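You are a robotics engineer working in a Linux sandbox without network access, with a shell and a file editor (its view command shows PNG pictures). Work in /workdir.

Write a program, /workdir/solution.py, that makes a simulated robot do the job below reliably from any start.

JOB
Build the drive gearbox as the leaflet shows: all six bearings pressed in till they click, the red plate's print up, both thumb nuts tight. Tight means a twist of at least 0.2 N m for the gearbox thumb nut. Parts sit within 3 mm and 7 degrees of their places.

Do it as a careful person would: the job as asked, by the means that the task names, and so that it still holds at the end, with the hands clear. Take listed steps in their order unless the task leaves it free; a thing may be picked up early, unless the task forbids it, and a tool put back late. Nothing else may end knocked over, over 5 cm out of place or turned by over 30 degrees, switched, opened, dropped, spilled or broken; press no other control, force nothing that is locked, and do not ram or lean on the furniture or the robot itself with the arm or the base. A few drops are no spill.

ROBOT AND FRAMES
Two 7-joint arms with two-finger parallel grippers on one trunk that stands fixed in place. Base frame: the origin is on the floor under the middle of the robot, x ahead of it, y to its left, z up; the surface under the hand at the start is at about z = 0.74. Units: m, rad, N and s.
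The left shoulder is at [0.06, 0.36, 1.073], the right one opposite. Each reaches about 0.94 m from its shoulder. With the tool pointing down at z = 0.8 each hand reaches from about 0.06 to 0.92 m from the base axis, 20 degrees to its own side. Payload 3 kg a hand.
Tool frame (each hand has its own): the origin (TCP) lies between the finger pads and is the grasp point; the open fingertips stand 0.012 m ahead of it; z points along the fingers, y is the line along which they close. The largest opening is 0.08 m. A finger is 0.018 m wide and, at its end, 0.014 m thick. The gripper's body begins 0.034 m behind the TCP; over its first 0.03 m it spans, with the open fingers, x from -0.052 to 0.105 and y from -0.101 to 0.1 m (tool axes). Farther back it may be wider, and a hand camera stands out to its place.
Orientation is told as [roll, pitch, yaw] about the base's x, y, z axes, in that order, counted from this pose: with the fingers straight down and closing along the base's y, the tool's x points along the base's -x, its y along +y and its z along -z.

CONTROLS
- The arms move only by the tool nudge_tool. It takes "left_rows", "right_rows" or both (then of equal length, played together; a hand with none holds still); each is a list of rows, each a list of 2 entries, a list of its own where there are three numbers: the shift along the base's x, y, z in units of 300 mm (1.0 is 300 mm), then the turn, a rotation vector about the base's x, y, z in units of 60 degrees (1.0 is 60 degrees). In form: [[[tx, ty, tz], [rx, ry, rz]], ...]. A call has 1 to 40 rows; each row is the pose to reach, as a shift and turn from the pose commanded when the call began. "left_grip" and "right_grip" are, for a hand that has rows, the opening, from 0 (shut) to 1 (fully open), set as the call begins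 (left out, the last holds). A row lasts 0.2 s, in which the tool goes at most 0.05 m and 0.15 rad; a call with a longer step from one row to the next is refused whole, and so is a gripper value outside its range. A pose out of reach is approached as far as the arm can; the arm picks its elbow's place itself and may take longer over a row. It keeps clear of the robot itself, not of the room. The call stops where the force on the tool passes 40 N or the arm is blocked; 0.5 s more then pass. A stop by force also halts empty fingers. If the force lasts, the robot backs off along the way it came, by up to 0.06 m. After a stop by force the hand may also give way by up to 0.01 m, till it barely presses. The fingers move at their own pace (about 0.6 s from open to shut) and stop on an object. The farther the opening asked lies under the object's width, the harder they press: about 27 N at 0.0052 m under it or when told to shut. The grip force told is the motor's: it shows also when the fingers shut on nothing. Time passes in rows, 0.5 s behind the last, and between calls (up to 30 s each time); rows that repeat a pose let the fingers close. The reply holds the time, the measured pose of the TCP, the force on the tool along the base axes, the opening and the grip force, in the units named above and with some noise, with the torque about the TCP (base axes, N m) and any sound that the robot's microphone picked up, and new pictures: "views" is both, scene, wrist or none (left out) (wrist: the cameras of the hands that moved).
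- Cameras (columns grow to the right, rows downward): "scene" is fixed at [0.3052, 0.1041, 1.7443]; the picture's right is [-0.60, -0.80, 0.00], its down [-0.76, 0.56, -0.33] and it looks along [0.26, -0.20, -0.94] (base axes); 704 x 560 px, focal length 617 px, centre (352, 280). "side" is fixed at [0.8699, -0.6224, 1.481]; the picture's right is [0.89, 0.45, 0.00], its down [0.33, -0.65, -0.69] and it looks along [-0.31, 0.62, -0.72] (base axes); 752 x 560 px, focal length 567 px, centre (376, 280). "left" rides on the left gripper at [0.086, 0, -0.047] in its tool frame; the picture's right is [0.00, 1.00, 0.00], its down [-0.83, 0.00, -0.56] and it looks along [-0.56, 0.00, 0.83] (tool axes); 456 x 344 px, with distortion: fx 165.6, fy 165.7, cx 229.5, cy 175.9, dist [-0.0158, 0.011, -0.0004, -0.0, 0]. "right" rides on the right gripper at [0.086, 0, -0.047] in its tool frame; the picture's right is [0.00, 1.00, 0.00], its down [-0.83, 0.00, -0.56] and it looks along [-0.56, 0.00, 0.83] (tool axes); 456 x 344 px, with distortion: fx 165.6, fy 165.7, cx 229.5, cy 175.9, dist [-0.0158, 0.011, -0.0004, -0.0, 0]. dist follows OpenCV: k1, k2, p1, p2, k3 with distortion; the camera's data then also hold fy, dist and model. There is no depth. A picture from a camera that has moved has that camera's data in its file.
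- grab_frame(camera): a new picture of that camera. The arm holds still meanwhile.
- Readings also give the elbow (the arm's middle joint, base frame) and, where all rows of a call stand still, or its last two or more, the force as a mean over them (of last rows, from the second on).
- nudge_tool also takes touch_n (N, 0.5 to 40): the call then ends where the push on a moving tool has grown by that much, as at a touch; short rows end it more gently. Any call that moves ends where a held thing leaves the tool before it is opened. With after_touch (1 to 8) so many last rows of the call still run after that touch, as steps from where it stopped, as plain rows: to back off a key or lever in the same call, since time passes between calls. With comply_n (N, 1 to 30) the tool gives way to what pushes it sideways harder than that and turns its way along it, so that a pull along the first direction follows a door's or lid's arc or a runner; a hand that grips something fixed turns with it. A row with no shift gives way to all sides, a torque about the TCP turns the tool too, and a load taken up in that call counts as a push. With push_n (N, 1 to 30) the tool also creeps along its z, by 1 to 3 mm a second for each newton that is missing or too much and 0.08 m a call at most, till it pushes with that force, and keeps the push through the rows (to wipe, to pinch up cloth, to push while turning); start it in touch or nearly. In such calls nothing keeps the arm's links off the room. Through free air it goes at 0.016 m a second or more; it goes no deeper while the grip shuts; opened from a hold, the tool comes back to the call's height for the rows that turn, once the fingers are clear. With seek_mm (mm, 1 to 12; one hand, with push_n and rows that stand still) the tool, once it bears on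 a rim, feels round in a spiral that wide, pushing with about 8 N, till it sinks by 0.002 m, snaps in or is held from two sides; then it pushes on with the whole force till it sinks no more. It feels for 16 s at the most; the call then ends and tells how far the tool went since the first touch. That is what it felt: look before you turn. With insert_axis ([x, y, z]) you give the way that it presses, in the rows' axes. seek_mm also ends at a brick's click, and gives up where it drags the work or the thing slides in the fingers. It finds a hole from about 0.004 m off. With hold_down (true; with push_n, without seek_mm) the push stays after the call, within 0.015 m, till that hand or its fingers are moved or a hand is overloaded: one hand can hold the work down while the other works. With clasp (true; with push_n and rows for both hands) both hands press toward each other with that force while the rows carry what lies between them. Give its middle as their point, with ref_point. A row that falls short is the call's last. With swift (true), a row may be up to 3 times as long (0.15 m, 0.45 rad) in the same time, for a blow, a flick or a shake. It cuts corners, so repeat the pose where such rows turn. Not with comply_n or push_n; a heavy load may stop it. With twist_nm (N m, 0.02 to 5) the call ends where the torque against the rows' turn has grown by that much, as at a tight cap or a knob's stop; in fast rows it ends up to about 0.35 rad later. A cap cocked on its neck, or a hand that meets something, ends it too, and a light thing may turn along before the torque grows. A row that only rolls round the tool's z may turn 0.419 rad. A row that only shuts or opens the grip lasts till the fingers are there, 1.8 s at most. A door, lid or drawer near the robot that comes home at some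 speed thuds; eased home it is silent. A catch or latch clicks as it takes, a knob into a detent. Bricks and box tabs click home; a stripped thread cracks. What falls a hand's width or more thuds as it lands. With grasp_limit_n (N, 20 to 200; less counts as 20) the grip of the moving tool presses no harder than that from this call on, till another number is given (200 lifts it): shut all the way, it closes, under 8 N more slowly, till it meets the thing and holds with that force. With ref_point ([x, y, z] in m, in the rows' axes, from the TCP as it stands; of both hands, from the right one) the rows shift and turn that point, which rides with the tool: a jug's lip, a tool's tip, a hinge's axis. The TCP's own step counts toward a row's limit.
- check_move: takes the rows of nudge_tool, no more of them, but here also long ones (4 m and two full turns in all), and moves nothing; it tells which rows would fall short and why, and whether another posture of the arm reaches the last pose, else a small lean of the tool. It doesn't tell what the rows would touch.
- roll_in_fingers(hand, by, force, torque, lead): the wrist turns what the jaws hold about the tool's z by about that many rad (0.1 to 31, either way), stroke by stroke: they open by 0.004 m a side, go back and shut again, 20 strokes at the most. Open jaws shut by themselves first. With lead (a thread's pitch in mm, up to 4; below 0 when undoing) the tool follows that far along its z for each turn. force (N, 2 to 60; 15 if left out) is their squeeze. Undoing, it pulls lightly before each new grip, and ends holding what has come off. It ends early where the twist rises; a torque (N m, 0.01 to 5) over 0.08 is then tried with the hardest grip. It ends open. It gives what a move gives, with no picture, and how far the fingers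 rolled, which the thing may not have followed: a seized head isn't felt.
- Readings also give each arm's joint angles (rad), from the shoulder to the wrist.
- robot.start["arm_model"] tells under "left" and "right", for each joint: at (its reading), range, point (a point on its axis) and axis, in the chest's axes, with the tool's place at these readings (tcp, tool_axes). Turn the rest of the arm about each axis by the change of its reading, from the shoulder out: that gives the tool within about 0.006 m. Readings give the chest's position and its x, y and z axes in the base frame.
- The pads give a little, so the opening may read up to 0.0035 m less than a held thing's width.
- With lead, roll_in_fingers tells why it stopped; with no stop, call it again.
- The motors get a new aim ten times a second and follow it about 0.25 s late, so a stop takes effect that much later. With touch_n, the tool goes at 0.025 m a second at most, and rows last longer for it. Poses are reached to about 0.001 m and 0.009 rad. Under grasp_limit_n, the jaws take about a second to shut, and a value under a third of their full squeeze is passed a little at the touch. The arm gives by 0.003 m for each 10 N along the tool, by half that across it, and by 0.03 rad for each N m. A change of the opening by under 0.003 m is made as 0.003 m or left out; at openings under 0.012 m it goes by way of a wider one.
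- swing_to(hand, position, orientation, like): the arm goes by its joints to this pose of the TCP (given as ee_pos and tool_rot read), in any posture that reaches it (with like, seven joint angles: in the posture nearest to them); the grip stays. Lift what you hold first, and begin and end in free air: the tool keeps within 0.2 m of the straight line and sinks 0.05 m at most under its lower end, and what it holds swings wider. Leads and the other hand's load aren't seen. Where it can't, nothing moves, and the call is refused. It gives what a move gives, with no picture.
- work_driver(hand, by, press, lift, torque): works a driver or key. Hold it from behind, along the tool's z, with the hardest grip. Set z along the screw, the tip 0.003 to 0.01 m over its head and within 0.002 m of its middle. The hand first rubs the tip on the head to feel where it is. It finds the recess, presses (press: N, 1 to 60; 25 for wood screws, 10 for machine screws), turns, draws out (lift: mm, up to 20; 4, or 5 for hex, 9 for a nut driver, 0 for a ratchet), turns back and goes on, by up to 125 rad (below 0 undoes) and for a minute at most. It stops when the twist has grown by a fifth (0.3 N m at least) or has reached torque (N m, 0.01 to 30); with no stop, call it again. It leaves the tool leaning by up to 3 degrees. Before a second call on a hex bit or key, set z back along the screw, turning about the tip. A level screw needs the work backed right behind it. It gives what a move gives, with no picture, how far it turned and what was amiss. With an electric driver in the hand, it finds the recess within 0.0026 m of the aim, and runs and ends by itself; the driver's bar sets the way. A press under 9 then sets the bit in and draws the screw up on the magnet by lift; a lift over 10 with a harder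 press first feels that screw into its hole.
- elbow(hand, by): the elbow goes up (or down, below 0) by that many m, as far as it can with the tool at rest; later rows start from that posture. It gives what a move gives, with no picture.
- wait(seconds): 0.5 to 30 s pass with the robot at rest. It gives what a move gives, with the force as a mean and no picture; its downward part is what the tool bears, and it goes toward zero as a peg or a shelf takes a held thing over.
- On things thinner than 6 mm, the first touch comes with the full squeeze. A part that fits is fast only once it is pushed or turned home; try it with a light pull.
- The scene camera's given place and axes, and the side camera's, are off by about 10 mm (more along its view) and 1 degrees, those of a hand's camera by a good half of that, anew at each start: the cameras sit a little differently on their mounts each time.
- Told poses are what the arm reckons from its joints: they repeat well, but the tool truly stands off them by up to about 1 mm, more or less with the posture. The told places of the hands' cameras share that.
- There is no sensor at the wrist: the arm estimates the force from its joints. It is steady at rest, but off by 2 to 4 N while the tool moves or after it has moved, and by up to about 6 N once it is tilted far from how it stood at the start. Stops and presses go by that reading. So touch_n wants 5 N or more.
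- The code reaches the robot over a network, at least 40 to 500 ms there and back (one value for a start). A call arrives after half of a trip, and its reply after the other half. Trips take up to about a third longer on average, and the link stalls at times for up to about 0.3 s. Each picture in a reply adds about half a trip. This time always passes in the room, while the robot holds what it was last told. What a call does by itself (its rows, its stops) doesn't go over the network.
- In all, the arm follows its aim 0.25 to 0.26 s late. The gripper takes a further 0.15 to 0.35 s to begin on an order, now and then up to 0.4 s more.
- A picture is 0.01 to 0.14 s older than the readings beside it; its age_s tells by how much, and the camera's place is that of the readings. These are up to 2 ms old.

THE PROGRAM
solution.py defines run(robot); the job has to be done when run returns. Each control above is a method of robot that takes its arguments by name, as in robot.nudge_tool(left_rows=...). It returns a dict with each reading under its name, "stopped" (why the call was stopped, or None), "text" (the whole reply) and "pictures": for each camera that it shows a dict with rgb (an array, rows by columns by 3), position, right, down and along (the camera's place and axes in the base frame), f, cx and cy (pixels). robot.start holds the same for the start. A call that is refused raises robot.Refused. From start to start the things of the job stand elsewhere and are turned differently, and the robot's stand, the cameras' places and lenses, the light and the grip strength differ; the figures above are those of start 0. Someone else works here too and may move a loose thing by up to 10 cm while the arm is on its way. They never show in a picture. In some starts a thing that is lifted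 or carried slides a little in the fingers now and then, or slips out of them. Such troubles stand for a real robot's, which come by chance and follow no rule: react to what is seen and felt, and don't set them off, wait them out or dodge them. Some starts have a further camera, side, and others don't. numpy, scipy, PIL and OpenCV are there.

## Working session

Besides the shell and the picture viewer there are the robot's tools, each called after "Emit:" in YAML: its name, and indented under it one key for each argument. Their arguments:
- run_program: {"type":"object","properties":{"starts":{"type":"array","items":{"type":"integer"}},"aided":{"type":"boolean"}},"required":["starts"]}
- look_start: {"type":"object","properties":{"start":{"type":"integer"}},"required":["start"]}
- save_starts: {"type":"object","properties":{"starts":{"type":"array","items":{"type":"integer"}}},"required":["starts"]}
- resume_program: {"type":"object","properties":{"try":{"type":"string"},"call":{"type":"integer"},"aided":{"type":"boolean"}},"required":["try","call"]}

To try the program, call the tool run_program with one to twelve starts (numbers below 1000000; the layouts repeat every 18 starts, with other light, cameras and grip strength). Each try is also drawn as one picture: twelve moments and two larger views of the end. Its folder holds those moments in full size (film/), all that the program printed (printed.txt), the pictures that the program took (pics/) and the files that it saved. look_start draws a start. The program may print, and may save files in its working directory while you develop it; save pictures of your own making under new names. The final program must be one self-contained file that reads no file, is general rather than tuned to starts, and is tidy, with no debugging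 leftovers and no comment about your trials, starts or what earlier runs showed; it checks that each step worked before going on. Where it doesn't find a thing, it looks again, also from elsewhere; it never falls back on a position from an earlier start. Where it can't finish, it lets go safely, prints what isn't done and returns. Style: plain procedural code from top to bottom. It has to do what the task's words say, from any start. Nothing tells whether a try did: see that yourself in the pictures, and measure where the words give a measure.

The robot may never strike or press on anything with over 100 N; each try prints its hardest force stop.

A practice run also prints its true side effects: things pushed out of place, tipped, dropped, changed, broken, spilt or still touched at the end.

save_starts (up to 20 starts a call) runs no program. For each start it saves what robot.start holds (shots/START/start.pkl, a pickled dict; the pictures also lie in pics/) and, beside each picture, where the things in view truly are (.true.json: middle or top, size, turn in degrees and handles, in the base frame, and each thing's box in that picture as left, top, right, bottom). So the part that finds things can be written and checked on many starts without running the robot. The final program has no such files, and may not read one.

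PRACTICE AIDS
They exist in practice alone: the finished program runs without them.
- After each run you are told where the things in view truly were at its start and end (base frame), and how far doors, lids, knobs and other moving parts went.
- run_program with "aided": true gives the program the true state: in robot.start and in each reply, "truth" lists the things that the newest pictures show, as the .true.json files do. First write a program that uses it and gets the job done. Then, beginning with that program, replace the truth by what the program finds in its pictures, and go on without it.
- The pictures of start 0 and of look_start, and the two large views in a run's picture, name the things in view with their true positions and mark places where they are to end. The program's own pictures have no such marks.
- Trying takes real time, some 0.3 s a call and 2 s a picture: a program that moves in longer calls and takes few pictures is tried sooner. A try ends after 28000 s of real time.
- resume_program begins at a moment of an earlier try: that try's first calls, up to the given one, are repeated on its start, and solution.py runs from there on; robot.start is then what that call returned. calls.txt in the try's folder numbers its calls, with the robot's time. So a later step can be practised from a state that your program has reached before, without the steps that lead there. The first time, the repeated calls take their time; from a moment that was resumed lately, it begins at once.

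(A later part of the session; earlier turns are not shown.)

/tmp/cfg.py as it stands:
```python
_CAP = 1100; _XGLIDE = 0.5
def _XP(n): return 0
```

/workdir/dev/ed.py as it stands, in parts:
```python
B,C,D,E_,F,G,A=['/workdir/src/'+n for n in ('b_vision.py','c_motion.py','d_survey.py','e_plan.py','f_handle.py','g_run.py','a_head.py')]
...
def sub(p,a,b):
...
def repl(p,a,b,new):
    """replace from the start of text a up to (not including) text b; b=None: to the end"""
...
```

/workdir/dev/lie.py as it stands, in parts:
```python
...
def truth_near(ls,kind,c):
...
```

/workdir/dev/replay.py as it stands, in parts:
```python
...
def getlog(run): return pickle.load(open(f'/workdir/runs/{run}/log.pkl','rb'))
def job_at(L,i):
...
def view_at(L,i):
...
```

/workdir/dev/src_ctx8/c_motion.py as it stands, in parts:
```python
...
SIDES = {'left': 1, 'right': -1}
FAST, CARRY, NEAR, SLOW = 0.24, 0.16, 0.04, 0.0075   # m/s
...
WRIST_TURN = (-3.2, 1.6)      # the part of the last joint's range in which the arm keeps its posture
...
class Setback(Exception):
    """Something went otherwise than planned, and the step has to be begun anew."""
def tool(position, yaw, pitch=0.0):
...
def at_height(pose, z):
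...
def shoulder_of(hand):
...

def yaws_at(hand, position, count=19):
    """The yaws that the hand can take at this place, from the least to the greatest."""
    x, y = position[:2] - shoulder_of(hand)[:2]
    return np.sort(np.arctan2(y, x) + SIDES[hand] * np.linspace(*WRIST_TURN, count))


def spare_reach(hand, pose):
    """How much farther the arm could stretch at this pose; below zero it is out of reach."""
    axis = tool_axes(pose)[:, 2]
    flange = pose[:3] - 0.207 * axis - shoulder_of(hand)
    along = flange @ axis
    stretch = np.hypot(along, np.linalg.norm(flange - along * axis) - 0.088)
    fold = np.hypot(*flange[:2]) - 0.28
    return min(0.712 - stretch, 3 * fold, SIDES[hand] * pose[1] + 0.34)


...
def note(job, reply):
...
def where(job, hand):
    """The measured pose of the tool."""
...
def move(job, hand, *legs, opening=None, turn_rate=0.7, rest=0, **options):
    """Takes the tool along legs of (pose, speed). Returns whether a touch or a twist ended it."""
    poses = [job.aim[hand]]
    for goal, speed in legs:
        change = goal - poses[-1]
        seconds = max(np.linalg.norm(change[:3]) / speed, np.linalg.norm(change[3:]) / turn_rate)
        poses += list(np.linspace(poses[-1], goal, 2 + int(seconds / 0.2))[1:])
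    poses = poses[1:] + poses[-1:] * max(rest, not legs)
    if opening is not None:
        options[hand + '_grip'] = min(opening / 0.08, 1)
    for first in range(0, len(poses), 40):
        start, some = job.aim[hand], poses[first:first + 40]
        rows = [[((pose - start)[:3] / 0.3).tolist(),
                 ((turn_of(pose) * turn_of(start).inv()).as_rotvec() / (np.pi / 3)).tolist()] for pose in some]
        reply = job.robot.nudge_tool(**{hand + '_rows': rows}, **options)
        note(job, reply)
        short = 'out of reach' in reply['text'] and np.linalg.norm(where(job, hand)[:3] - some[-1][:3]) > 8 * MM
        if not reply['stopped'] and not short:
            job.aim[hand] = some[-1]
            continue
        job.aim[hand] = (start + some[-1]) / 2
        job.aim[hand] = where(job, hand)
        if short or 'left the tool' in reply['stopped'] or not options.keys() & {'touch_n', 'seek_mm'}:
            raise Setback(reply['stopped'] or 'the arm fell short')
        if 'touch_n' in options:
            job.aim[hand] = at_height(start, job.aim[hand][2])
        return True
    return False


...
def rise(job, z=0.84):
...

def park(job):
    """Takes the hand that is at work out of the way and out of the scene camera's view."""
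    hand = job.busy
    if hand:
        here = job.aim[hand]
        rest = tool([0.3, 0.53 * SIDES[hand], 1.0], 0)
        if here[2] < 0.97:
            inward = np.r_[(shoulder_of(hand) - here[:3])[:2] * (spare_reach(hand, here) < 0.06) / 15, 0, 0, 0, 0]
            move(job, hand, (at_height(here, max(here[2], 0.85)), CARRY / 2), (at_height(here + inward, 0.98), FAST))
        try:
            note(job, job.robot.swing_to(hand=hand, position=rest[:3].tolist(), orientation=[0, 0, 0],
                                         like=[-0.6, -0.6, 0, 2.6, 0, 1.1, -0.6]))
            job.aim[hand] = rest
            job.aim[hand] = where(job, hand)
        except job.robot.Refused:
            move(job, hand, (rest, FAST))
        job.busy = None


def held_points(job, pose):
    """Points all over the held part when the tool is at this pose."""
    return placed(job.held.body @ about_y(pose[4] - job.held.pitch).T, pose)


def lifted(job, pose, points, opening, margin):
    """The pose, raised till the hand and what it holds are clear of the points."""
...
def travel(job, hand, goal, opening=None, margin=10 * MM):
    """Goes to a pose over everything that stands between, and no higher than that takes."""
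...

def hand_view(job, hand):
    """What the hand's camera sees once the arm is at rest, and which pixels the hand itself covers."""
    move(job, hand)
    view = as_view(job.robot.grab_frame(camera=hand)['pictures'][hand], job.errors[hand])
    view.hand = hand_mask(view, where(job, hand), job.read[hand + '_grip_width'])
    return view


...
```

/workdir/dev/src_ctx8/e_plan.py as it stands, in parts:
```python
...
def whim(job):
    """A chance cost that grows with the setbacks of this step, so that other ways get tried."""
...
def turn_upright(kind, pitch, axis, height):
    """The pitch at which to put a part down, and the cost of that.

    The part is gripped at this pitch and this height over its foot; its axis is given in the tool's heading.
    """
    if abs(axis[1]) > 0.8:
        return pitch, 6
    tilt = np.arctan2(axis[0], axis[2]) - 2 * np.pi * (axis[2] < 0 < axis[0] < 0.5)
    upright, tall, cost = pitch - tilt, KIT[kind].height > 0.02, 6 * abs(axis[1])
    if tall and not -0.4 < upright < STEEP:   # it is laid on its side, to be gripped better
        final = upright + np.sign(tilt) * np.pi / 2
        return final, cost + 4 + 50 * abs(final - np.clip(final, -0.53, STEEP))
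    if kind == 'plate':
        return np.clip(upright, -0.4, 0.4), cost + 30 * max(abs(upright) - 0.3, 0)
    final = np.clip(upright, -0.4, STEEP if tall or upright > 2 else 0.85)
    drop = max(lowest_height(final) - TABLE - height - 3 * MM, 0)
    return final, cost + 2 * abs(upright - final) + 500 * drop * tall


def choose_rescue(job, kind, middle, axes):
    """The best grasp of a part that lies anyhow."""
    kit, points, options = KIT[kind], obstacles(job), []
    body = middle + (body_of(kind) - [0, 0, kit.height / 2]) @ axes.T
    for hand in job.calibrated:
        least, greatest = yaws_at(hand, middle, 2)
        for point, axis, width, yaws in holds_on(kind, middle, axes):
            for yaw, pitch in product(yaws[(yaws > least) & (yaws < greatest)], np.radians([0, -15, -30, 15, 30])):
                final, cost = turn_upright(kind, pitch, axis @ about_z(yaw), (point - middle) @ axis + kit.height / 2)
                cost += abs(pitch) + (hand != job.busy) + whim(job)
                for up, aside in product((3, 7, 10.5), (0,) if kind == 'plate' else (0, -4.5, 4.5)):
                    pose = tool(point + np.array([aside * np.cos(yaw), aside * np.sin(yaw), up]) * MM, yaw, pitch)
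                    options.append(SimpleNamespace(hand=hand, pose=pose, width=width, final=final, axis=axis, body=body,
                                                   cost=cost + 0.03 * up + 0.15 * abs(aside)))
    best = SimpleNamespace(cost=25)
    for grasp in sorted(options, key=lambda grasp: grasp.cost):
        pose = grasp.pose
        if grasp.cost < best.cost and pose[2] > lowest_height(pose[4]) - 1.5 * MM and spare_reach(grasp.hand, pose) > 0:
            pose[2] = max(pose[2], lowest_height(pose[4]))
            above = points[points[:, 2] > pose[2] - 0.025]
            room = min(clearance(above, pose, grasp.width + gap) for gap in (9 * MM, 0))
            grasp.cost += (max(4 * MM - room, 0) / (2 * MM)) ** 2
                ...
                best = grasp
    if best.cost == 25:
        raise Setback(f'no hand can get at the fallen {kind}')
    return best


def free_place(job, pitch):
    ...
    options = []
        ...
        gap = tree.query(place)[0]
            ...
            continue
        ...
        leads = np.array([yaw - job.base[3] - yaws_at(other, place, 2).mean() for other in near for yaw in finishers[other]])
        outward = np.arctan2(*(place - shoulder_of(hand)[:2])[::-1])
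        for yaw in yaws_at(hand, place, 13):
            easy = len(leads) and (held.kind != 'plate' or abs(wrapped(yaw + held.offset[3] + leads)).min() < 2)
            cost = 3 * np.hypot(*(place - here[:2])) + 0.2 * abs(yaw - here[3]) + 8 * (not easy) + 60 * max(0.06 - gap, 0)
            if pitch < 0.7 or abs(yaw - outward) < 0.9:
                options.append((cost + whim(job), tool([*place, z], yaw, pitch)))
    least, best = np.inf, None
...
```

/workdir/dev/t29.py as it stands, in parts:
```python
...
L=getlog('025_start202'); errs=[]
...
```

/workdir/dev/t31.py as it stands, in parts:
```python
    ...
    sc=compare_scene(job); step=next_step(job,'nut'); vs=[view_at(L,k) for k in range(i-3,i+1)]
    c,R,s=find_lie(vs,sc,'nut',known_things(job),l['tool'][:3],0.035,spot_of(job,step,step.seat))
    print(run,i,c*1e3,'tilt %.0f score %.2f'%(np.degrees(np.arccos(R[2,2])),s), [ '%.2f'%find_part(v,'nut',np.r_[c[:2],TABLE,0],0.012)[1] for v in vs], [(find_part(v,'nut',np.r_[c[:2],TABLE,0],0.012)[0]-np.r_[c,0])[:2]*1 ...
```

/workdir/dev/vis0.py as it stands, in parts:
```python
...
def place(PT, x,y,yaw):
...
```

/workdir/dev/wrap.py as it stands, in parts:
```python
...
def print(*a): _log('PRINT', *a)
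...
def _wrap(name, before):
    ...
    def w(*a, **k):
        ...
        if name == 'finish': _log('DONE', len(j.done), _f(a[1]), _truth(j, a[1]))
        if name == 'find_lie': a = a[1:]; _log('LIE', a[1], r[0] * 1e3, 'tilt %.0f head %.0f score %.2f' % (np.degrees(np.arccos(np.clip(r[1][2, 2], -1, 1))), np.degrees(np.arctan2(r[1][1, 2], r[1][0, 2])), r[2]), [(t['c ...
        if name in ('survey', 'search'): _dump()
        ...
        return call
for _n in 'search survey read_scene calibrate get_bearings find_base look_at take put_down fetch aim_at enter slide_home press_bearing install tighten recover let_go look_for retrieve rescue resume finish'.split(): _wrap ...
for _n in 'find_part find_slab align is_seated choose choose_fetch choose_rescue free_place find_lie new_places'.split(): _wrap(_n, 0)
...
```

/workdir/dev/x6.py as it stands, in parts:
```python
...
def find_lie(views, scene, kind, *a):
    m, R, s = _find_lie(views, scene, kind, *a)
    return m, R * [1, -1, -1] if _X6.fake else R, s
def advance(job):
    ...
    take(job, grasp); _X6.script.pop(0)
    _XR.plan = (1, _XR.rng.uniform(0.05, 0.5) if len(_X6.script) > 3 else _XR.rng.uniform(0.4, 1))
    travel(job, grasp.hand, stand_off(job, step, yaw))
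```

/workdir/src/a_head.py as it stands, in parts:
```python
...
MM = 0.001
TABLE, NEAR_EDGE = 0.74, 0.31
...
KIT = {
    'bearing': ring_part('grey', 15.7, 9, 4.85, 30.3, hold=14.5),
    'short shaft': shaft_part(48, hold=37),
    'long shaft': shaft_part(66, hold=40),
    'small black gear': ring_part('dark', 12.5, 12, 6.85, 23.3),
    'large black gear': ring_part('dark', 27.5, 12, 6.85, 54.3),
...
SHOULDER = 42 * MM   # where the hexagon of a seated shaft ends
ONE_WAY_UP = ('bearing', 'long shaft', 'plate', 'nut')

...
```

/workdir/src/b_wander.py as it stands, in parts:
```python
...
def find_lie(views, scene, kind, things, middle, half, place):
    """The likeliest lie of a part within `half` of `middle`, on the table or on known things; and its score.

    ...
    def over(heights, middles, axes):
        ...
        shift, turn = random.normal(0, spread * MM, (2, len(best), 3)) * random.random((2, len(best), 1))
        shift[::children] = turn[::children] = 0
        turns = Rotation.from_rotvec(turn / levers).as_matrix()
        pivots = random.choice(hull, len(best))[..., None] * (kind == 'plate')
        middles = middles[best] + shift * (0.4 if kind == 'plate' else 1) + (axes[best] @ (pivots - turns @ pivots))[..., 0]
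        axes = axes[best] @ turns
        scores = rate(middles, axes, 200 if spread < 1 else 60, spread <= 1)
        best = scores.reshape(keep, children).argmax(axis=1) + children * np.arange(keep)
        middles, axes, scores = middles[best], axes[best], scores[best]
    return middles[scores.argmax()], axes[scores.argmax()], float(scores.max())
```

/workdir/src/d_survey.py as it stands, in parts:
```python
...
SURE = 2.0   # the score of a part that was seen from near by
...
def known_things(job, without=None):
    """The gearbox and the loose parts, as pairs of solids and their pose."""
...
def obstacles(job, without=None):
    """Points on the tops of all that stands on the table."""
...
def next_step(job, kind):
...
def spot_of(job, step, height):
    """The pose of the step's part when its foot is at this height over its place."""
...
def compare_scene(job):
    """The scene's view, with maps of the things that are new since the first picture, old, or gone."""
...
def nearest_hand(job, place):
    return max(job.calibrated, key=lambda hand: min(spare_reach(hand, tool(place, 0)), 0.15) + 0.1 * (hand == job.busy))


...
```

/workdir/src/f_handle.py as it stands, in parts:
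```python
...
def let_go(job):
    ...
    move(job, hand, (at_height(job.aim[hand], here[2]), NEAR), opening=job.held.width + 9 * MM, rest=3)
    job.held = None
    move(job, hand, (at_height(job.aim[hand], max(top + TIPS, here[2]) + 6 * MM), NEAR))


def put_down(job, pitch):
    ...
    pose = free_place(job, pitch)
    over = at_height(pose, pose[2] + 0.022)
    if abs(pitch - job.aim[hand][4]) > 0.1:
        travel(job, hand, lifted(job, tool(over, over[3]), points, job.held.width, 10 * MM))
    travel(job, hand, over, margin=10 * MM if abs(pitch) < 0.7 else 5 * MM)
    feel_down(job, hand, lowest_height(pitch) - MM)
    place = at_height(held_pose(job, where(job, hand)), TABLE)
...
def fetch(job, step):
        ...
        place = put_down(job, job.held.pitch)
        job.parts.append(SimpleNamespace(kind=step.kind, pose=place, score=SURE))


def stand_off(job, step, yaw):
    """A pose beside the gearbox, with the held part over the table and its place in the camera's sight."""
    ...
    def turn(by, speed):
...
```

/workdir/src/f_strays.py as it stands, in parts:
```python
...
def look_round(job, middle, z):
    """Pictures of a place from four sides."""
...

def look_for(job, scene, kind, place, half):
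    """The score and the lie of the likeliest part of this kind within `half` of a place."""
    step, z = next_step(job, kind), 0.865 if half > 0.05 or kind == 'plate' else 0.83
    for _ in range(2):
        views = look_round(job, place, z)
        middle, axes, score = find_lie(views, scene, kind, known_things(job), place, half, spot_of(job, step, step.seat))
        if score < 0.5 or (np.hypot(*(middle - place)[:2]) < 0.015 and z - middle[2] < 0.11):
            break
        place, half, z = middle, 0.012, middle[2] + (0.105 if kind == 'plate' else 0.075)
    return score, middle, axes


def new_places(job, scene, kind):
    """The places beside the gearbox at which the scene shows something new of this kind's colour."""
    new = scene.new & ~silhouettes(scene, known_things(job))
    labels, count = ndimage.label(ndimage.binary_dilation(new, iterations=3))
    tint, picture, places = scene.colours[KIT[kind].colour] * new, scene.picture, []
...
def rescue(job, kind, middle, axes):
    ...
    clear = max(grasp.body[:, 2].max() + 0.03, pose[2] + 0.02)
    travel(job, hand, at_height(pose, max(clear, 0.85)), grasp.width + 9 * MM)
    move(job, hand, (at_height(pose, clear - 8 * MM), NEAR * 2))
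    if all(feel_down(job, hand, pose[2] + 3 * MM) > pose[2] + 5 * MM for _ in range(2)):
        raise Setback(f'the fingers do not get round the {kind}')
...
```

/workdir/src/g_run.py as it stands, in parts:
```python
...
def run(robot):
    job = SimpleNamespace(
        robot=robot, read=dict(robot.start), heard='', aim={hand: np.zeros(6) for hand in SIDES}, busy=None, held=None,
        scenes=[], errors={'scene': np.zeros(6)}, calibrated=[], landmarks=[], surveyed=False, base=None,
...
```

View /workdir/v/a.png

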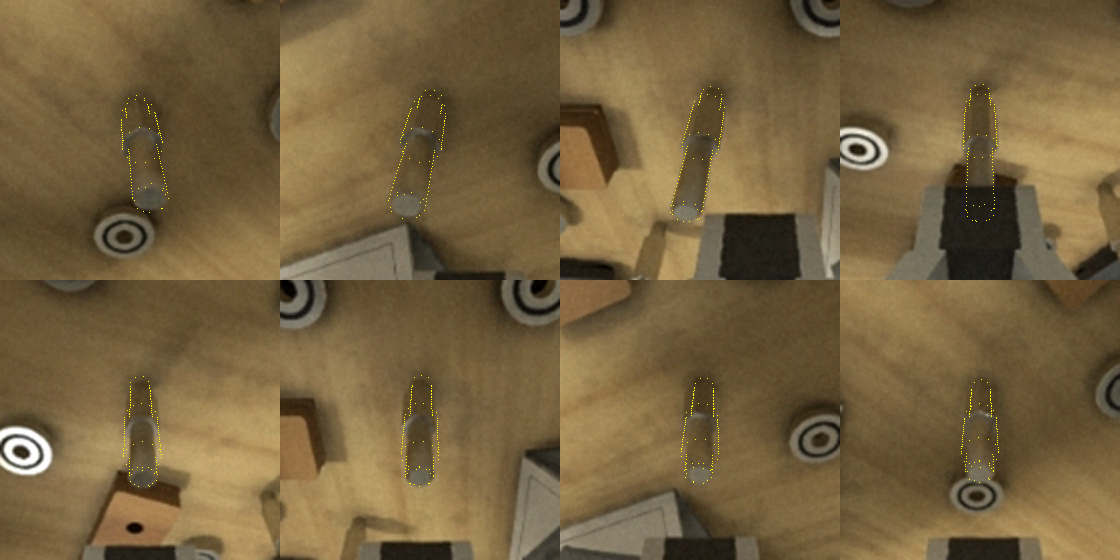

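```bash
cd /workdir; python - <<'E'
exec(open('dev/ed.py').read())
W='src/b_wander.py'; S='src/f_strays.py'
sub(W,"""        axes = axes[best] @ turns
""","""        axes = axes[best] @ turns
        axes[1::children] *= [-1, -1, 1] if kind == 'plate' else [1, -1, -1]   # the other way round
""")
sub(W,"shift[::children] = turn[::children] = 0\n","shift[::children] = turn[::children] = shift[1::children] = turn[1::children] = 0\n")
repl(S,"def look_for(","def new_places(",'''def look_for(job, scene, kind, place, half):
    """The score and the lie of the likeliest part of this kind within `half` of a place."""
    def look(place, half, z):
        views, step = look_round(job, place, z), next_step(job, kind)
        return find_lie(views, scene, kind, known_things(job), place, half, spot_of(job, step, step.seat))

    z = 0.865 if half > 0.05 or kind == 'plate' else 0.83
    score, middle, axes = look(place, half, z)
    if score > 0.45 and (np.hypot(*(middle - place)[:2]) > 0.015 or z - middle[2] > 0.11):
        closer = look(middle, 0.012, middle[2] + (0.105 if kind == 'plate' else 0.075))
        if closer[0] > score - 0.1 or score < 0.7:
            return closer
    return score, middle, axes


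''')
sub(W,"return middles[scores.argmax()], axes[scores.argmax()], float(scores.max())","return float(scores.max()), middles[scores.argmax()], axes[scores.argmax()]")
sub(W,'''"""The likeliest lie of a part within `half` of `middle`, on the table or on known things; and its score.''','''"""The score and the likeliest lie of a part within `half` of `middle`, on the table or on known things.''')
# reach
sub(C,"return min(0.712 - stretch, 3 * fold, SIDES[hand] * pose[1] + 0.34)","across = min(0.34, pose[0] - 0.18) + SIDES[hand] * pose[1]   # farther over, it would meet the other arm\n    return min(0.712 - stretch, 3 * fold, across)")
sub(C,"""def yaws_at(hand, position, count=19):
    \"\"\"The yaws that the hand can take at this place, from the least to the greatest.\"\"\"
    x, y = position[:2] - shoulder_of(hand)[:2]
    return np.sort(np.arctan2(y, x) + SIDES[hand] * np.linspace(*WRIST_TURN, count))
""","""def outward(hand, position):
    \"\"\"The yaw that points from the shoulder to this place.\"\"\"
    return np.arctan2(*(position[:2] - shoulder_of(hand)[:2])[::-1])


def yaws_at(hand, position, count=19):
    \"\"\"The yaws that the hand can take at this place, from the least to the greatest.\"\"\"
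    return np.sort(outward(hand, position) + SIDES[hand] * np.linspace(*WRIST_TURN, count))
""")
repl(C,"        short = 'out of reach' in reply['text']","        if short or 'left the tool'","""        job.aim[hand] = some[-1]
        miss = where(job, hand) - some[-1]
        short = max(np.linalg.norm(miss[:3]) / (8 * MM), abs(miss[3:]).max() / 0.15) * ('out of reach' in reply['text'])
        if not reply['stopped'] and short < 0.25:
            continue
        job.aim[hand] = (start + some[-1]) / 2
        job.aim[hand] = where(job, hand)
        if not reply['stopped'] and short < 1:
            continue
""")
sub(C,"        if short or 'left the tool' in reply['stopped'] or","        if not reply['stopped'] or 'left the tool' in reply['stopped'] or")
repl(C,"def park(job):","def held_points(",'''def swing(job, hand, pose):
    """Takes the arm by its joints to an upright pose, in its usual posture."""
    ahead = outward(hand, pose)
    like = [-SIDES[hand] * ahead, -0.4, 0, 2.5, 0, 1.0, SIDES[hand] * (pose[3] - ahead)]
    note(job, job.robot.swing_to(hand=hand, position=pose[:3].tolist(), orientation=[0, 0, pose[3]], like=like))
    job.aim[hand] = pose
    job.aim[hand] = where(job, hand)


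def unwind(job):
    """Gets the arm out of the cramped posture in which a leaning grasp may have left it."""
    hand, here = job.busy, job.aim[job.busy]
    if abs(job.read[hand + '_joint angles'][4]) > 1.6 and here[2] > 0.775:
        pose = tool([*here[:2], max(here[2] + 0.03, 0.93)], outward(hand, here))
        while spare_reach(hand, pose) < 0.03:
            pose[:2] += 0.03 * ([0.55, 0.25 * SIDES[hand]] - pose[:2])
        swing(job, hand, pose)


def park(job):
    """Takes the hand that is at work out of the way and out of the scene camera's view."""
    hand = job.busy
    if hand:
        here = job.aim[hand]
        rest = tool([0.3, 0.53 * SIDES[hand], 1.0], 0)
        if here[2] < 0.97:
            inward = np.r_[(shoulder_of(hand) - here[:3])[:2] * (spare_reach(hand, here) < 0.06) / 15, 0, 0, 0, 0]
            move(job, hand, (at_height(here, max(here[2], 0.85)), CARRY / 2), (at_height(here + inward, 0.98), FAST))
        try:
            swing(job, hand, rest)
        except job.robot.Refused:
            move(job, hand, (rest, FAST))
        job.busy = None


''')
sub(C,"def hand_view(job, hand):",'''def lean_to(job, hand, goal, opening=None, margin=10 * MM):
    """Travels to a pose of another pitch. The hand leans only on the spot, lest its wrist flip over."""
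    start = job.aim[hand]
    for pose in (start, goal):
        upright = tool(pose, pose[3])
        if min(abs(pose[4]), abs(goal[4] - start[4])) > 0.1 and spare_reach(hand, upright) > 0.02:
            width = max(opening or 0, job.read[hand + '_grip_width'])
            travel(job, hand, lifted(job, upright, obstacles(job), width, 10 * MM), opening)
            unwind(job)
    travel(job, hand, goal, opening, margin)


def hand_view(job, hand):''')
sub(F,"""    over = at_height(pose, pose[2] + 0.022)
    if abs(pitch - job.aim[hand][4]) > 0.1:
        travel(job, hand, lifted(job, tool(over, over[3]), points, job.held.width, 10 * MM))
    travel(job, hand, over, margin=10 * MM if abs(pitch) < 0.7 else 5 * MM)
""","""    lean_to(job, hand, at_height(pose, pose[2] + 0.022), margin=10 * MM if abs(pitch) < 0.7 else 5 * MM)
""")
sub(S,"    travel(job, hand, at_height(pose, max(clear, 0.85)), grasp.width + 9 * MM)\n    move(job, hand, (at_height(pose, clear - 8 * MM), NEAR * 2))\n",
      "    lean_to(job, hand, at_height(pose, max(clear, 0.85)), grasp.width + 9 * MM)\n    move(job, hand, (at_height(pose, clear - 8 * MM), NEAR * 2))\n")
sub(G,"""        job.held = None
    if job.held:   # it may""","""        job.held = None
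    if job.busy:
        unwind(job)
    if job.held:   # it may""")
sub(E_,"""                cost += abs(pitch) + (hand != job.busy) + whim(job)
                for up, aside in product((3, 7, 10.5),""","""                cost += abs(pitch) + (hand != job.busy) + whim(job)
                cost += 2 * max(-pitch * np.cos(yaw - outward(hand, point)), 0)   # that straightens the wrist
                for up, aside in product((3, 7, 10.5, 12),""")
sub(E_,"    return final, cost + 2 * abs(upright - final) + 500 * drop * tall","    return final, cost + (8 if upright > 2 else 2) * abs(upright - final) + 500 * drop * tall")
sub(E_,"    best = SimpleNamespace(cost=25)\n","    best = SimpleNamespace(cost=35)\n")
sub(E_,"    if best.cost == 25:","    if best.cost == 35:")
sub(E_,"        outward = np.arctan2(*(place - shoulder_of(hand)[:2])[::-1])\n","")
sub(E_,"""            if pitch < 0.7 or abs(yaw - outward) < 0.9:
                options.append((cost + whim(job),""","""            if pitch < 0.7 or abs(yaw - outward(hand, place)) < 0.9:
                options.append((cost + 40 * max(0.42 - place[0], 0) * (pitch > 0.7) + whim(job),""")
sub(D,"""    return max(job.calibrated, key=lambda hand: min(spare_reach(hand, tool(place, 0)), 0.15) + 0.1 * (hand == job.busy))""",
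"""    return max(job.calibrated, key=lambda hand: min(spare_reach(hand, tool(place, 0)), 0.15) + 0.1 * (hand == job.busy)
               + 0.03 * whim(job))""")
E
sed -i "s/_log('LIE', a\[1\], r\[0\] \* 1e3/r0 = r; r = (r[1], r[2], r[0]); _log('LIE', a[1], r[0] * 1e3/; s/_LOG\[-1\]\['lie'\] = (a\[1\], r)/_LOG[-1]['lie'] = (a[1], r); r = r0/; s/tighten recover let_go/tighten swing recover let_go/" dev/wrap.py
sed -i "s/m, R, s = _find_lie(views, scene, kind, \*a)/s, m, R = _find_lie(views, scene, kind, *a)/; s/return m, R \* \[1, -1, -1\] if _X6.fake else R, s/return s, m, R * [1, -1, -1] if _X6.fake else R/" dev/x6.py
sed -i 's/c,R,s=find_lie/s,c,R=find_lie/' dev/t24.py dev/t29.py dev/t31.py
cat > dev/t33.py <<'E'
exec(open('/workdir/dev/lie.py').read())
for run in sorted(glob.glob('/workdir/runs/02[56]_*')):
    run=run.split('/')[-1]; L=getlog(run)
    for i,l in enumerate(L):
        if 'lie' not in l or 'shaft' not in l['lie'][0]: continue
        kind,(c0,R0,s0)=l['lie']; t=truth_near(L[i-3:i+1],kind,c0)
        if t is None or np.linalg.norm(t['centre']-c0)>0.005 or kind.split()[0] not in t['name'] or np.hypot(*(c0-l['tool'][:3])[:2])>0.03: continue
        job=job_at(L,i); job.parts=[SimpleNamespace(kind=k,pose=p,score=1) for k,p in l['parts']]; job.errors['scene']=[m['err'] for m in L if m['cam']=='scene'][-1]
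        job.touched=[(KIT[kind].shape,np.r_[c0[:2],TABLE,0])]
        sc=compare_scene(job); step=next_step(job,kind); vs=[view_at(L,k) for k in range(i-3,i+1)]
        s,c,R=find_lie(vs,sc,kind,known_things(job),l['tool'][:3],0.035,spot_of(job,step,step.seat))
        print(run,int(l['t']),kind,'tilt %.0f>%.0f head %.0f>%.0f score %.2f>%.2f'%(np.degrees(np.arccos(R0[2,2])),np.degrees(np.arccos(R[2,2])),np.degrees(np.arctan2(R0[1,2],R0[0,2])),np.degrees(np.arctan2(R[1,2],R[0,2])),s0,s), 'true',t['tilt'],t['yaw'])
E
python dev/t33.py; python dev/t29.py | tail -16 | cut -c1-90
```

```text
025_start200 265 short shaft tilt 89>89 head -146>-146 score 0.77>0.77 true 90 125.0
025_start200 314 short shaft tilt 180>0 head 84>-86 score 0.78>0.77 true 0 129.0
025_start200 382 long shaft tilt 1>1 head 165>164 score 0.73>0.74 true 0 -71.0
025_start202 289 short shaft tilt 89>90 head -6>-6 score 0.69>0.70 true 90 84.0
025_start202 335 short shaft tilt 90>89 head -6>-5 score 0.67>0.67 true 90 84.0
025_start202 393 short shaft tilt 179>179 head -104>-93 score 0.72>0.71 true 180 176.0
025_start207 317 short shaft tilt 90>89 head 170>170 score 0.80>0.79 true 90 -101.0
025_start207 366 short shaft tilt 90>89 head 4>4 score 0.76>0.76 true 90 -87.0
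025_start207 418 short shaft tilt 179>179 head 27>32 score 0.84>0.83 true 180 40.0
025_start209 365 long shaft tilt 90>90 head -116>-117 score 0.87>0.86 true 90 -27.0
025_start209 418 long shaft tilt 1>0 head 168>137 score 0.89>0.89 true 0 40.0
025_start211 416 long shaft tilt 0>1 head -169>-164 score 0.67>0.67 true 0 54.0
025_start211 431 long shaft tilt 1>1 head -154>-174 score 0.70>0.69 true 0 54.0
025_start211 447 long shaft tilt 0>0 head -138>153 score 0.78>0.77 true 0 54.0
025_start3 285 short shaft tilt 91>90 head 47>-133 score 0.83>0.83 true 90 -43.0
025_start3 333 short shaft tilt 180>180 head -21>-80 score 0.85>0.85 true 180 35.0
026_start212 476 long shaft tilt 0>0 head -39>36 score 0.77>0.77 true 0 -72.0
026_start212 492 long shaft tilt 178>1 head 46>10 score 0.38>0.78 true 0 -72.0
026_start212 615 long shaft tilt 0>0 head -96>131 score 0.75>0.75 true 0 -72.0
026_start212 631 long shaft tilt 1>0 head 36>29 score 0.74>0.75 true 0 -72.0
026_start213 463 long shaft tilt 1>0 head -119>-113 score 0.77>0.76 true 0 -88.0
026_start214 645 long shaft tilt 1>1 head -119>-156 score 0.62>0.63 true 1 -104.0
026_start214 661 long shaft tilt 0>1 head 142>101 score 0.67>0.66 true 1 -104.0
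026_start215 494 long shaft tilt 90>90 head -97>-97 score 0.77>0.77 true 90 174.0
026_start215 550 long shaft tilt 90>88 head 27>26 score 0.70>0.70 true 90 -63.0
026_start215 606 short shaft tilt 89>88 head -118>-119 score 0.76>0.78 true 90 -28.0
026_start215 657 short shaft tilt 90>91 head -122>-122 score 0.62>0.61 true 90 -32.0
1428 off 41 z 865 err [ 2.9 -1.  -0.5] tilt 25.0/24 yaw 135/-45 score 0.77 2.6s
1450 off 25 z 900 err [0.2 1.9 1.9] tilt 23.9/24 yaw -45/-45 score 0.93 3.1s
1517 off 38 z 865 err [0.5 3.1 2.6] tilt 24.2/23 yaw -45/-46 score 0.85 2.9s
1580 off 37 z 865 err [1.5 1.5 1.2] tilt 23.3/23 yaw -46/-46 score 1.05 3.0s
1685 off 15 z 874 err [-3.3  3.3 -0.8] tilt 20.0/23 yaw -46/-46 score 0.83 2.6s
1839 off 8 z 879 err [-2.9  3.2  0.6] tilt 22.5/23 yaw -46/-46 score 0.93 2.8s
1886 off 33 z 865 err [0.6 1.8 1.4] tilt 22.6/23 yaw -47/-47 score 1.03 3.2s
1948 off 30 z 865 err [0.5 1.4 1.3] tilt 22.2/22 yaw -47/-48 score 1.06 2.9s
2016 off 27 z 865 err [0.3 2.  1.4] tilt 21.2/21 yaw -48/-48 score 1.04 3.1s
2038 off 5 z 876 err [0.5 1.7 1.4] tilt 21.4/21 yaw -48/-48 score 1.05 3.1s
2096 off 4 z 865 err [ 0.2  1.1 -0.6] tilt 7.2/7 yaw -92/-92 score 1.27 5.1s
2117 off 5 z 858 err [ 0.3  1.2 -0.9] tilt 6.9/7 yaw -92/-92 score 1.27 3.3s
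2172 off 4 z 866 err [ 0.2  1.6 -0.6] tilt 0.6/0 yaw -89/-89 score 1.24 3.4s
2227 off 3 z 865 err [-0.3  1.2 -0.4] tilt 0.8/0 yaw -69/-69 score 1.23 3.4s
2285 off 4 z 865 err [-0.4  1.4 -0.4] tilt 0.9/0 yaw -66/-67 score 1.22 3.9s
2.393126292405247 4.789193406071493
```

```bash
cd /workdir; python - <<'E'
exec(open('dev/ed.py').read())
sub(A,"ONE_WAY_UP = ('bearing', 'long shaft', 'plate', 'nut')","ONE_WAY_UP = ('bearing', 'short shaft', 'long shaft', 'plate', 'nut')")
sub(C,"""    if abs(job.read[hand + '_joint angles'][4]) > 1.6 and here[2] > 0.775:
        pose =""","""    if (job.cramped or abs(job.read[hand + '_joint angles'][4]) > 1.6) and here[2] > 0.775:
        job.cramped = False
        pose =""")
sub(C,"""        if not reply['stopped'] and short < 1:
            continue
        if not reply['stopped'] or 'left the tool' in reply['stopped'] or not options.keys() & {'touch_n', 'seek_mm'}:
            raise Setback(reply['stopped'] or 'the arm fell short')
""","""        if not reply['stopped'] and short < 1:
            continue
        if not reply['stopped']:
            job.cramped = True
            raise Setback('the arm fell short')
        if 'left the tool' in reply['stopped'] or not options.keys() & {'touch_n', 'seek_mm'}:
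            raise Setback(reply['stopped'])
""")
sub(G,"""    if job.busy:
        unwind(job)
""","""    if job.cramped:
        unwind(job)
""")
sub(G,"busy=None, held=None,","busy=None, held=None, cramped=False,")
sub(C,"    job.aim[hand] = pose\n    job.aim[hand] = where(job, hand)\n","    job.aim[hand], job.cramped = pose, False\n    job.aim[hand] = where(job, hand)\n")
sub(F,"""        job.parts.append(SimpleNamespace(kind=step.kind, pose=place, score=SURE))
""","""        job.parts.append(SimpleNamespace(kind=step.kind, pose=place, score=SURE))
        rise(job)
        unwind(job)
""")
E
sed -n '/^def move/,/^def settle/p' src/c_motion.py; sed -i "s/script=\[.*\], fake/script=['flip bearing', 'unflip bearing', 'flip short shaft', 'unflip short shaft', 'drop plate'], fake/" dev/x6.py; sed -i 's/_CAP = 1100/_CAP = 900/' /tmp/cfg.py; sed -i "s/if len(_X6.script) > 3 else _XR.rng.uniform(0.4, 1))/if len(_X6.script) > 3 else _XR.rng.uniform(0.7, 1))/" dev/x6.py;  ./build.sh dev /tmp/cfg.py dev/x4.py dev/x6.py
```

```text
def move(job, hand, *legs, opening=None, turn_rate=0.7, rest=0, **options):
    """Takes the tool along legs of (pose, speed). Returns whether a touch or a twist ended it."""
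    poses = [job.aim[hand]]
    for goal, speed in legs:
        change = goal - poses[-1]
        seconds = max(np.linalg.norm(change[:3]) / speed, np.linalg.norm(change[3:]) / turn_rate)
        poses += list(np.linspace(poses[-1], goal, 2 + int(seconds / 0.2))[1:])
    poses = poses[1:] + poses[-1:] * max(rest, not legs)
    if opening is not None:
        options[hand + '_grip'] = min(opening / 0.08, 1)
    for first in range(0, len(poses), 40):
        start, some = job.aim[hand], poses[first:first + 40]
        rows = [[((pose - start)[:3] / 0.3).tolist(),
                 ((turn_of(pose) * turn_of(start).inv()).as_rotvec() / (np.pi / 3)).tolist()] for pose in some]
        reply = job.robot.nudge_tool(**{hand + '_rows': rows}, **options)
        note(job, reply)
        job.aim[hand] = some[-1]
        miss = where(job, hand) - some[-1]
        short = max(np.linalg.norm(miss[:3]) / (8 * MM), abs(miss[3:]).max() / 0.15) * ('out of reach' in reply['text'])
        if not reply['stopped'] and short < 0.25:
            continue
        job.aim[hand] = (start + some[-1]) / 2
        job.aim[hand] = where(job, hand)
        if not reply['stopped'] and short < 1:
            continue
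        if not reply['stopped']:
            job.cramped = True
            raise Setback('the arm fell short')
        if 'left the tool' in reply['stopped'] or not options.keys() & {'touch_n', 'seek_mm'}:
            raise Setback(reply['stopped'])
        if 'touch_n' in options:
            job.aim[hand] = at_height(start, job.aim[hand][2])
        return True
    return False


def settle(job, hand, goal, within, speed=NEAR):
unused globals []
long lines 21
2005 solution.py
```

Emit:
run_program:
  starts: [216,217,218,219]
  aided: true

```text
start 216: the program ran to its end; ended at 903 s after 537 calls; force stops 0; side effects: none; picture: runs/027_start216/film.png
truly, at the start (base frame, m): gearbox base middle [0.534, -0.107, 0.771], turned 175.0 degrees; front plate middle [0.76, -0.086, 0.757], turned -90.0 degrees; short gear shaft middle [0.616, -0.03, 0.764], turned 147.0 degrees; short gear shaft middle [0.555, 0.093, 0.764], turned -4.0 degrees; long gear shaft middle [0.671, 0.146, 0.78], turned -103.0 degrees; small black gear middle [0.627, -0.364, 0.746], turned -166.0 degrees; large black gear middle [0.491, -0.346, 0.746], turned -131.0 degrees; small bronze gear middle [0.611, 0.062, 0.746], turned 18.0 degrees; large bronze gear middle [0.456, -0.231, 0.746], turned 8.0 degrees; white spacer middle [0.715, -0.355, 0.747], turned 74.0 degrees; white spacer middle [0.567, -0.322, 0.747], turned -93.0 degrees; blue standoff middle [0.574, 0.003, 0.755], turned -43.0 degrees; blue standoff middle [0.572, -0.237, 0.755], turned -131.0 degrees; gearbox bearing middle [0.764, 0.218, 0.745], turned 150.0 degrees; gearbox bearing middle [0.692, 0.031, 0.745], turned -173.0 degrees; gearbox bearing middle [0.651, -0.288, 0.745],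 turned 123.0 degrees
truly, at the end (base frame, m): gearbox base middle [0.534, -0.107, 0.771], turned 175.0 degrees; front plate middle [0.76, -0.086, 0.757], turned -90.0 degrees; short gear shaft middle [0.616, -0.03, 0.764], turned 147.0 degrees; short gear shaft middle [0.555, 0.093, 0.764], turned -4.0 degrees; long gear shaft middle [0.671, 0.146, 0.78], turned -103.0 degrees; small black gear middle [0.627, -0.364, 0.746], turned -166.0 degrees; large black gear middle [0.491, -0.346, 0.746], turned -131.0 degrees; small bronze gear middle [0.611, 0.062, 0.746], turned 18.0 degrees; large bronze gear middle [0.456, -0.231, 0.746], turned 8.0 degrees; white spacer middle [0.715, -0.355, 0.747], turned 74.0 degrees; white spacer middle [0.567, -0.322, 0.747], turned -93.0 degrees; blue standoff middle [0.574, 0.003, 0.755], turned -43.0 degrees; blue standoff middle [0.572, -0.237, 0.755], turned -131.0 degrees; gearbox bearing middle [0.764, 0.218, 0.745], turned 150.0 degrees; gearbox bearing middle [0.692, 0.031, 0.745], turned -173.0 degrees; gearbox bearing middle [0.651, -0.288, 0.745], turned 123.0 degrees
      ^^^^^^^^^^^^^^^^^^^^^^^^^^^^^^
RuntimeError: time cap

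start 217: the program ran to its end; ended at 903 s after 467 calls; force stops 0; side effects: none; picture: runs/027_start217/film.png
truly, at the start (base frame, m): gearbox base middle [0.69, 0.115, 0.771], turned -90.0 degrees; front plate middle [0.862, 0.115, 0.757], turned -92.0 degrees; short gear shaft middle [0.779, 0.283, 0.764], turned -165.0 degrees; short gear shaft middle [0.766, 0.111, 0.764], turned -155.0 degrees; long gear shaft middle [0.779, 0.346, 0.78], turned -92.0 degrees; small black gear middle [0.534, 0.107, 0.746], turned 75.0 degrees; large black gear middle [0.537, -0.142, 0.746], turned -151.0 degrees; small bronze gear middle [0.6, 0.087, 0.746], turned 24.0 degrees; large bronze gear middle [0.785, -0.155, 0.746], turned 83.0 degrees; white spacer middle [0.903, -0.136, 0.747], turned -130.0 degrees; white spacer middle [0.879, -0.07, 0.747], turned -50.0 degrees; blue standoff middle [0.846, 0.254, 0.755], turned 103.0 degrees; blue standoff middle [0.782, 0.41, 0.755], turned -152.0 degrees; gearbox bearing middle [0.512, 0.252, 0.745], turned 22.0 degrees; gearbox bearing middle [0.847, 0.384, 0.745], turned -69.0 degrees; gearbox bearing middle [0.671, 0.275, 0.745], turned -14.0 degrees
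truly, at the end (base frame, m): gearbox base middle [0.69, 0.115, 0.771], turned -90.0 degrees; front plate middle [0.862, 0.115, 0.757], turned -92.0 degrees; short gear shaft middle [0.779, 0.283, 0.764], turned -165.0 degrees; short gear shaft middle [0.766, 0.111, 0.764], turned -155.0 degrees; long gear shaft middle [0.779, 0.346, 0.78], turned -92.0 degrees; small black gear middle [0.534, 0.107, 0.746], turned 75.0 degrees; large black gear middle [0.537, -0.142, 0.746], turned -151.0 degrees; small bronze gear middle [0.6, 0.087, 0.746], turned 24.0 degrees; large bronze gear middle [0.785, -0.155, 0.746], turned 83.0 degrees; white spacer middle [0.903, -0.136, 0.747], turned -130.0 degrees; white spacer middle [0.879, -0.07, 0.747], turned -50.0 degrees; blue standoff middle [0.846, 0.254, 0.755], turned 103.0 degrees; blue standoff middle [0.782, 0.41, 0.755], turned -152.0 degrees; gearbox bearing middle [0.408, 0.399, 0.745], turned 11.0 degrees; gearbox bearing middle [0.847, 0.384, 0.745], turned -69.0 degrees; gearbox bearing middle [0.671, 0.275, 0.745], turned -14.0 degrees
      ^^^^^^^^^^^^^^^^^^^^^^^^^^^^^^
RuntimeError: time cap

start 218: the program ran to its end; ended at 901 s after 519 calls; force stops 0; side effects: gb bearing is still touched; picture: runs/027_start218/film.png
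truly, at the start (base frame, m): gearbox base middle [0.652, 0.049, 0.771], turned -84.0 degrees; front plate middle [0.815, 0.023, 0.757], turned -89.0 degrees; short gear shaft middle [0.655, 0.274, 0.764], turned -49.0 degrees; short gear shaft middle [0.736, 0.021, 0.764], turned 105.0 degrees; long gear shaft middle [0.631, 0.233, 0.78], turned -75.0 degrees; small black gear middle [0.789, -0.213, 0.746], turned -123.0 degrees; large black gear middle [0.458, 0.014, 0.746], turned 143.0 degrees; small bronze gear middle [0.544, -0.238, 0.746], turned -158.0 degrees; large bronze gear middle [0.706, -0.25, 0.746], turned 99.0 degrees; white spacer middle [0.521, 0.113, 0.747], turned -109.0 degrees; white spacer middle [0.823, -0.259, 0.747], turned 166.0 degrees; blue standoff middle [0.543, -0.081, 0.755], turned 85.0 degrees; blue standoff middle [0.584, 0.333, 0.755], turned 34.0 degrees; gearbox bearing middle [0.656, 0.365, 0.745], turned -118.0 degrees; gearbox bearing middle [0.72, 0.274, 0.745], turned -84.0 degrees; gearbox bearing middle [0.737, -0.146, 0.745], turned 168.0 degrees
truly, at the end (base frame, m): gearbox base middle [0.652, 0.049, 0.771], turned -84.0 degrees; front plate middle [0.815, 0.023, 0.757], turned -89.0 degrees; short gear shaft middle [0.655, 0.274, 0.764], turned -49.0 degrees; short gear shaft middle [0.736, 0.021, 0.764], turned 105.0 degrees; long gear shaft middle [0.631, 0.233, 0.78], turned -75.0 degrees; small black gear middle [0.789, -0.213, 0.746], turned -123.0 degrees; large black gear middle [0.458, 0.014, 0.746], turned 143.0 degrees; small bronze gear middle [0.544, -0.238, 0.746], turned -158.0 degrees; large bronze gear middle [0.706, -0.25, 0.746], turned 99.0 degrees; white spacer middle [0.521, 0.113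, 0.747], turned -109.0 degrees; white spacer middle [0.823, -0.259, 0.747], turned 166.0 degrees; blue standoff middle [0.543, -0.081, 0.755], turned 85.0 degrees; blue standoff middle [0.584, 0.333, 0.755], turned 34.0 degrees; gearbox bearing middle [0.656, 0.365, 0.745], turned -118.0 degrees; gearbox bearing middle [0.72, 0.274, 0.745], turned -84.0 degrees; gearbox bearing middle [0.737, -0.146, 0.745], turned 168.0 degrees
      ^^^^^^^^^^^^^^^^^^^^^^^^^^^^^^
RuntimeError: time cap

start 219: the program ran to its end; ended at 902 s after 541 calls; force stops 0; side effects: none; picture: runs/027_start219/film.png
truly, at the start (base frame, m): gearbox base middle [0.59, -0.085, 0.771], turned -90.0 degrees; front plate middle [0.755, -0.04, 0.757], turned -94.0 degrees; short gear shaft middle [0.59, 0.122, 0.764], turned -134.0 degrees; short gear shaft middle [0.672, -0.05, 0.764], turned 160.0 degrees; long gear shaft middle [0.73, 0.162, 0.78], turned -66.0 degrees; small black gear middle [0.721, -0.296, 0.746], turned -5.0 degrees; large black gear middle [0.531, -0.295, 0.746], turned -68.0 degrees; small bronze gear middle [0.621, -0.245, 0.746], turned 12.0 degrees; large bronze gear middle [0.649, -0.324, 0.746], turned 134.0 degrees; white spacer middle [0.673, -0.242, 0.747], turned -142.0 degrees; white spacer middle [0.685, -0.113, 0.747], turned 61.0 degrees; blue standoff middle [0.418, -0.078, 0.755], turned 73.0 degrees; blue standoff middle [0.515, 0.193, 0.755], turned 18.0 degrees; gearbox bearing middle [0.461, 0.066, 0.745], turned -145.0 degrees; gearbox bearing middle [0.462, -0.13, 0.745], turned -44.0 degrees; gearbox bearing middle [0.447, 0.149, 0.745], turned 152.0 degrees
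truly, at the end (base frame, m): gearbox base middle [0.59, -0.085, 0.771], turned -90.0 degrees; front plate middle [0.755, -0.04, 0.757], turned -94.0 degrees; short gear shaft middle [0.59, 0.122, 0.764], turned -134.0 degrees; short gear shaft middle [0.672, -0.05, 0.764], turned 160.0 degrees; long gear shaft middle [0.73, 0.162, 0.78], turned -66.0 degrees; small black gear middle [0.721, -0.296, 0.746], turned -5.0 degrees; large black gear middle [0.531, -0.295, 0.746], turned -68.0 degrees; small bronze gear middle [0.621, -0.245, 0.746], turned 12.0 degrees; large bronze gear middle [0.649, -0.324, 0.746], turned 134.0 degrees; white spacer middle [0.673, -0.242, 0.747], turned -142.0 degrees; white spacer middle [0.685, -0.113, 0.747], turned 61.0 degrees; blue standoff middle [0.418, -0.078, 0.755], turned 73.0 degrees; blue standoff middle [0.515, 0.193, 0.755], turned 18.0 degrees; gearbox bearing middle [0.461, 0.066, 0.745], turned -145.0 degrees; gearbox bearing middle [0.462, -0.13, 0.745], turned -44.0 degrees; gearbox bearing middle [0.398, 0.4, 0.745], turned -30.0 degrees
      ^^^^^^^^^^^^^^^^^^^^^^^^^^^^^^
RuntimeError: time cap
```

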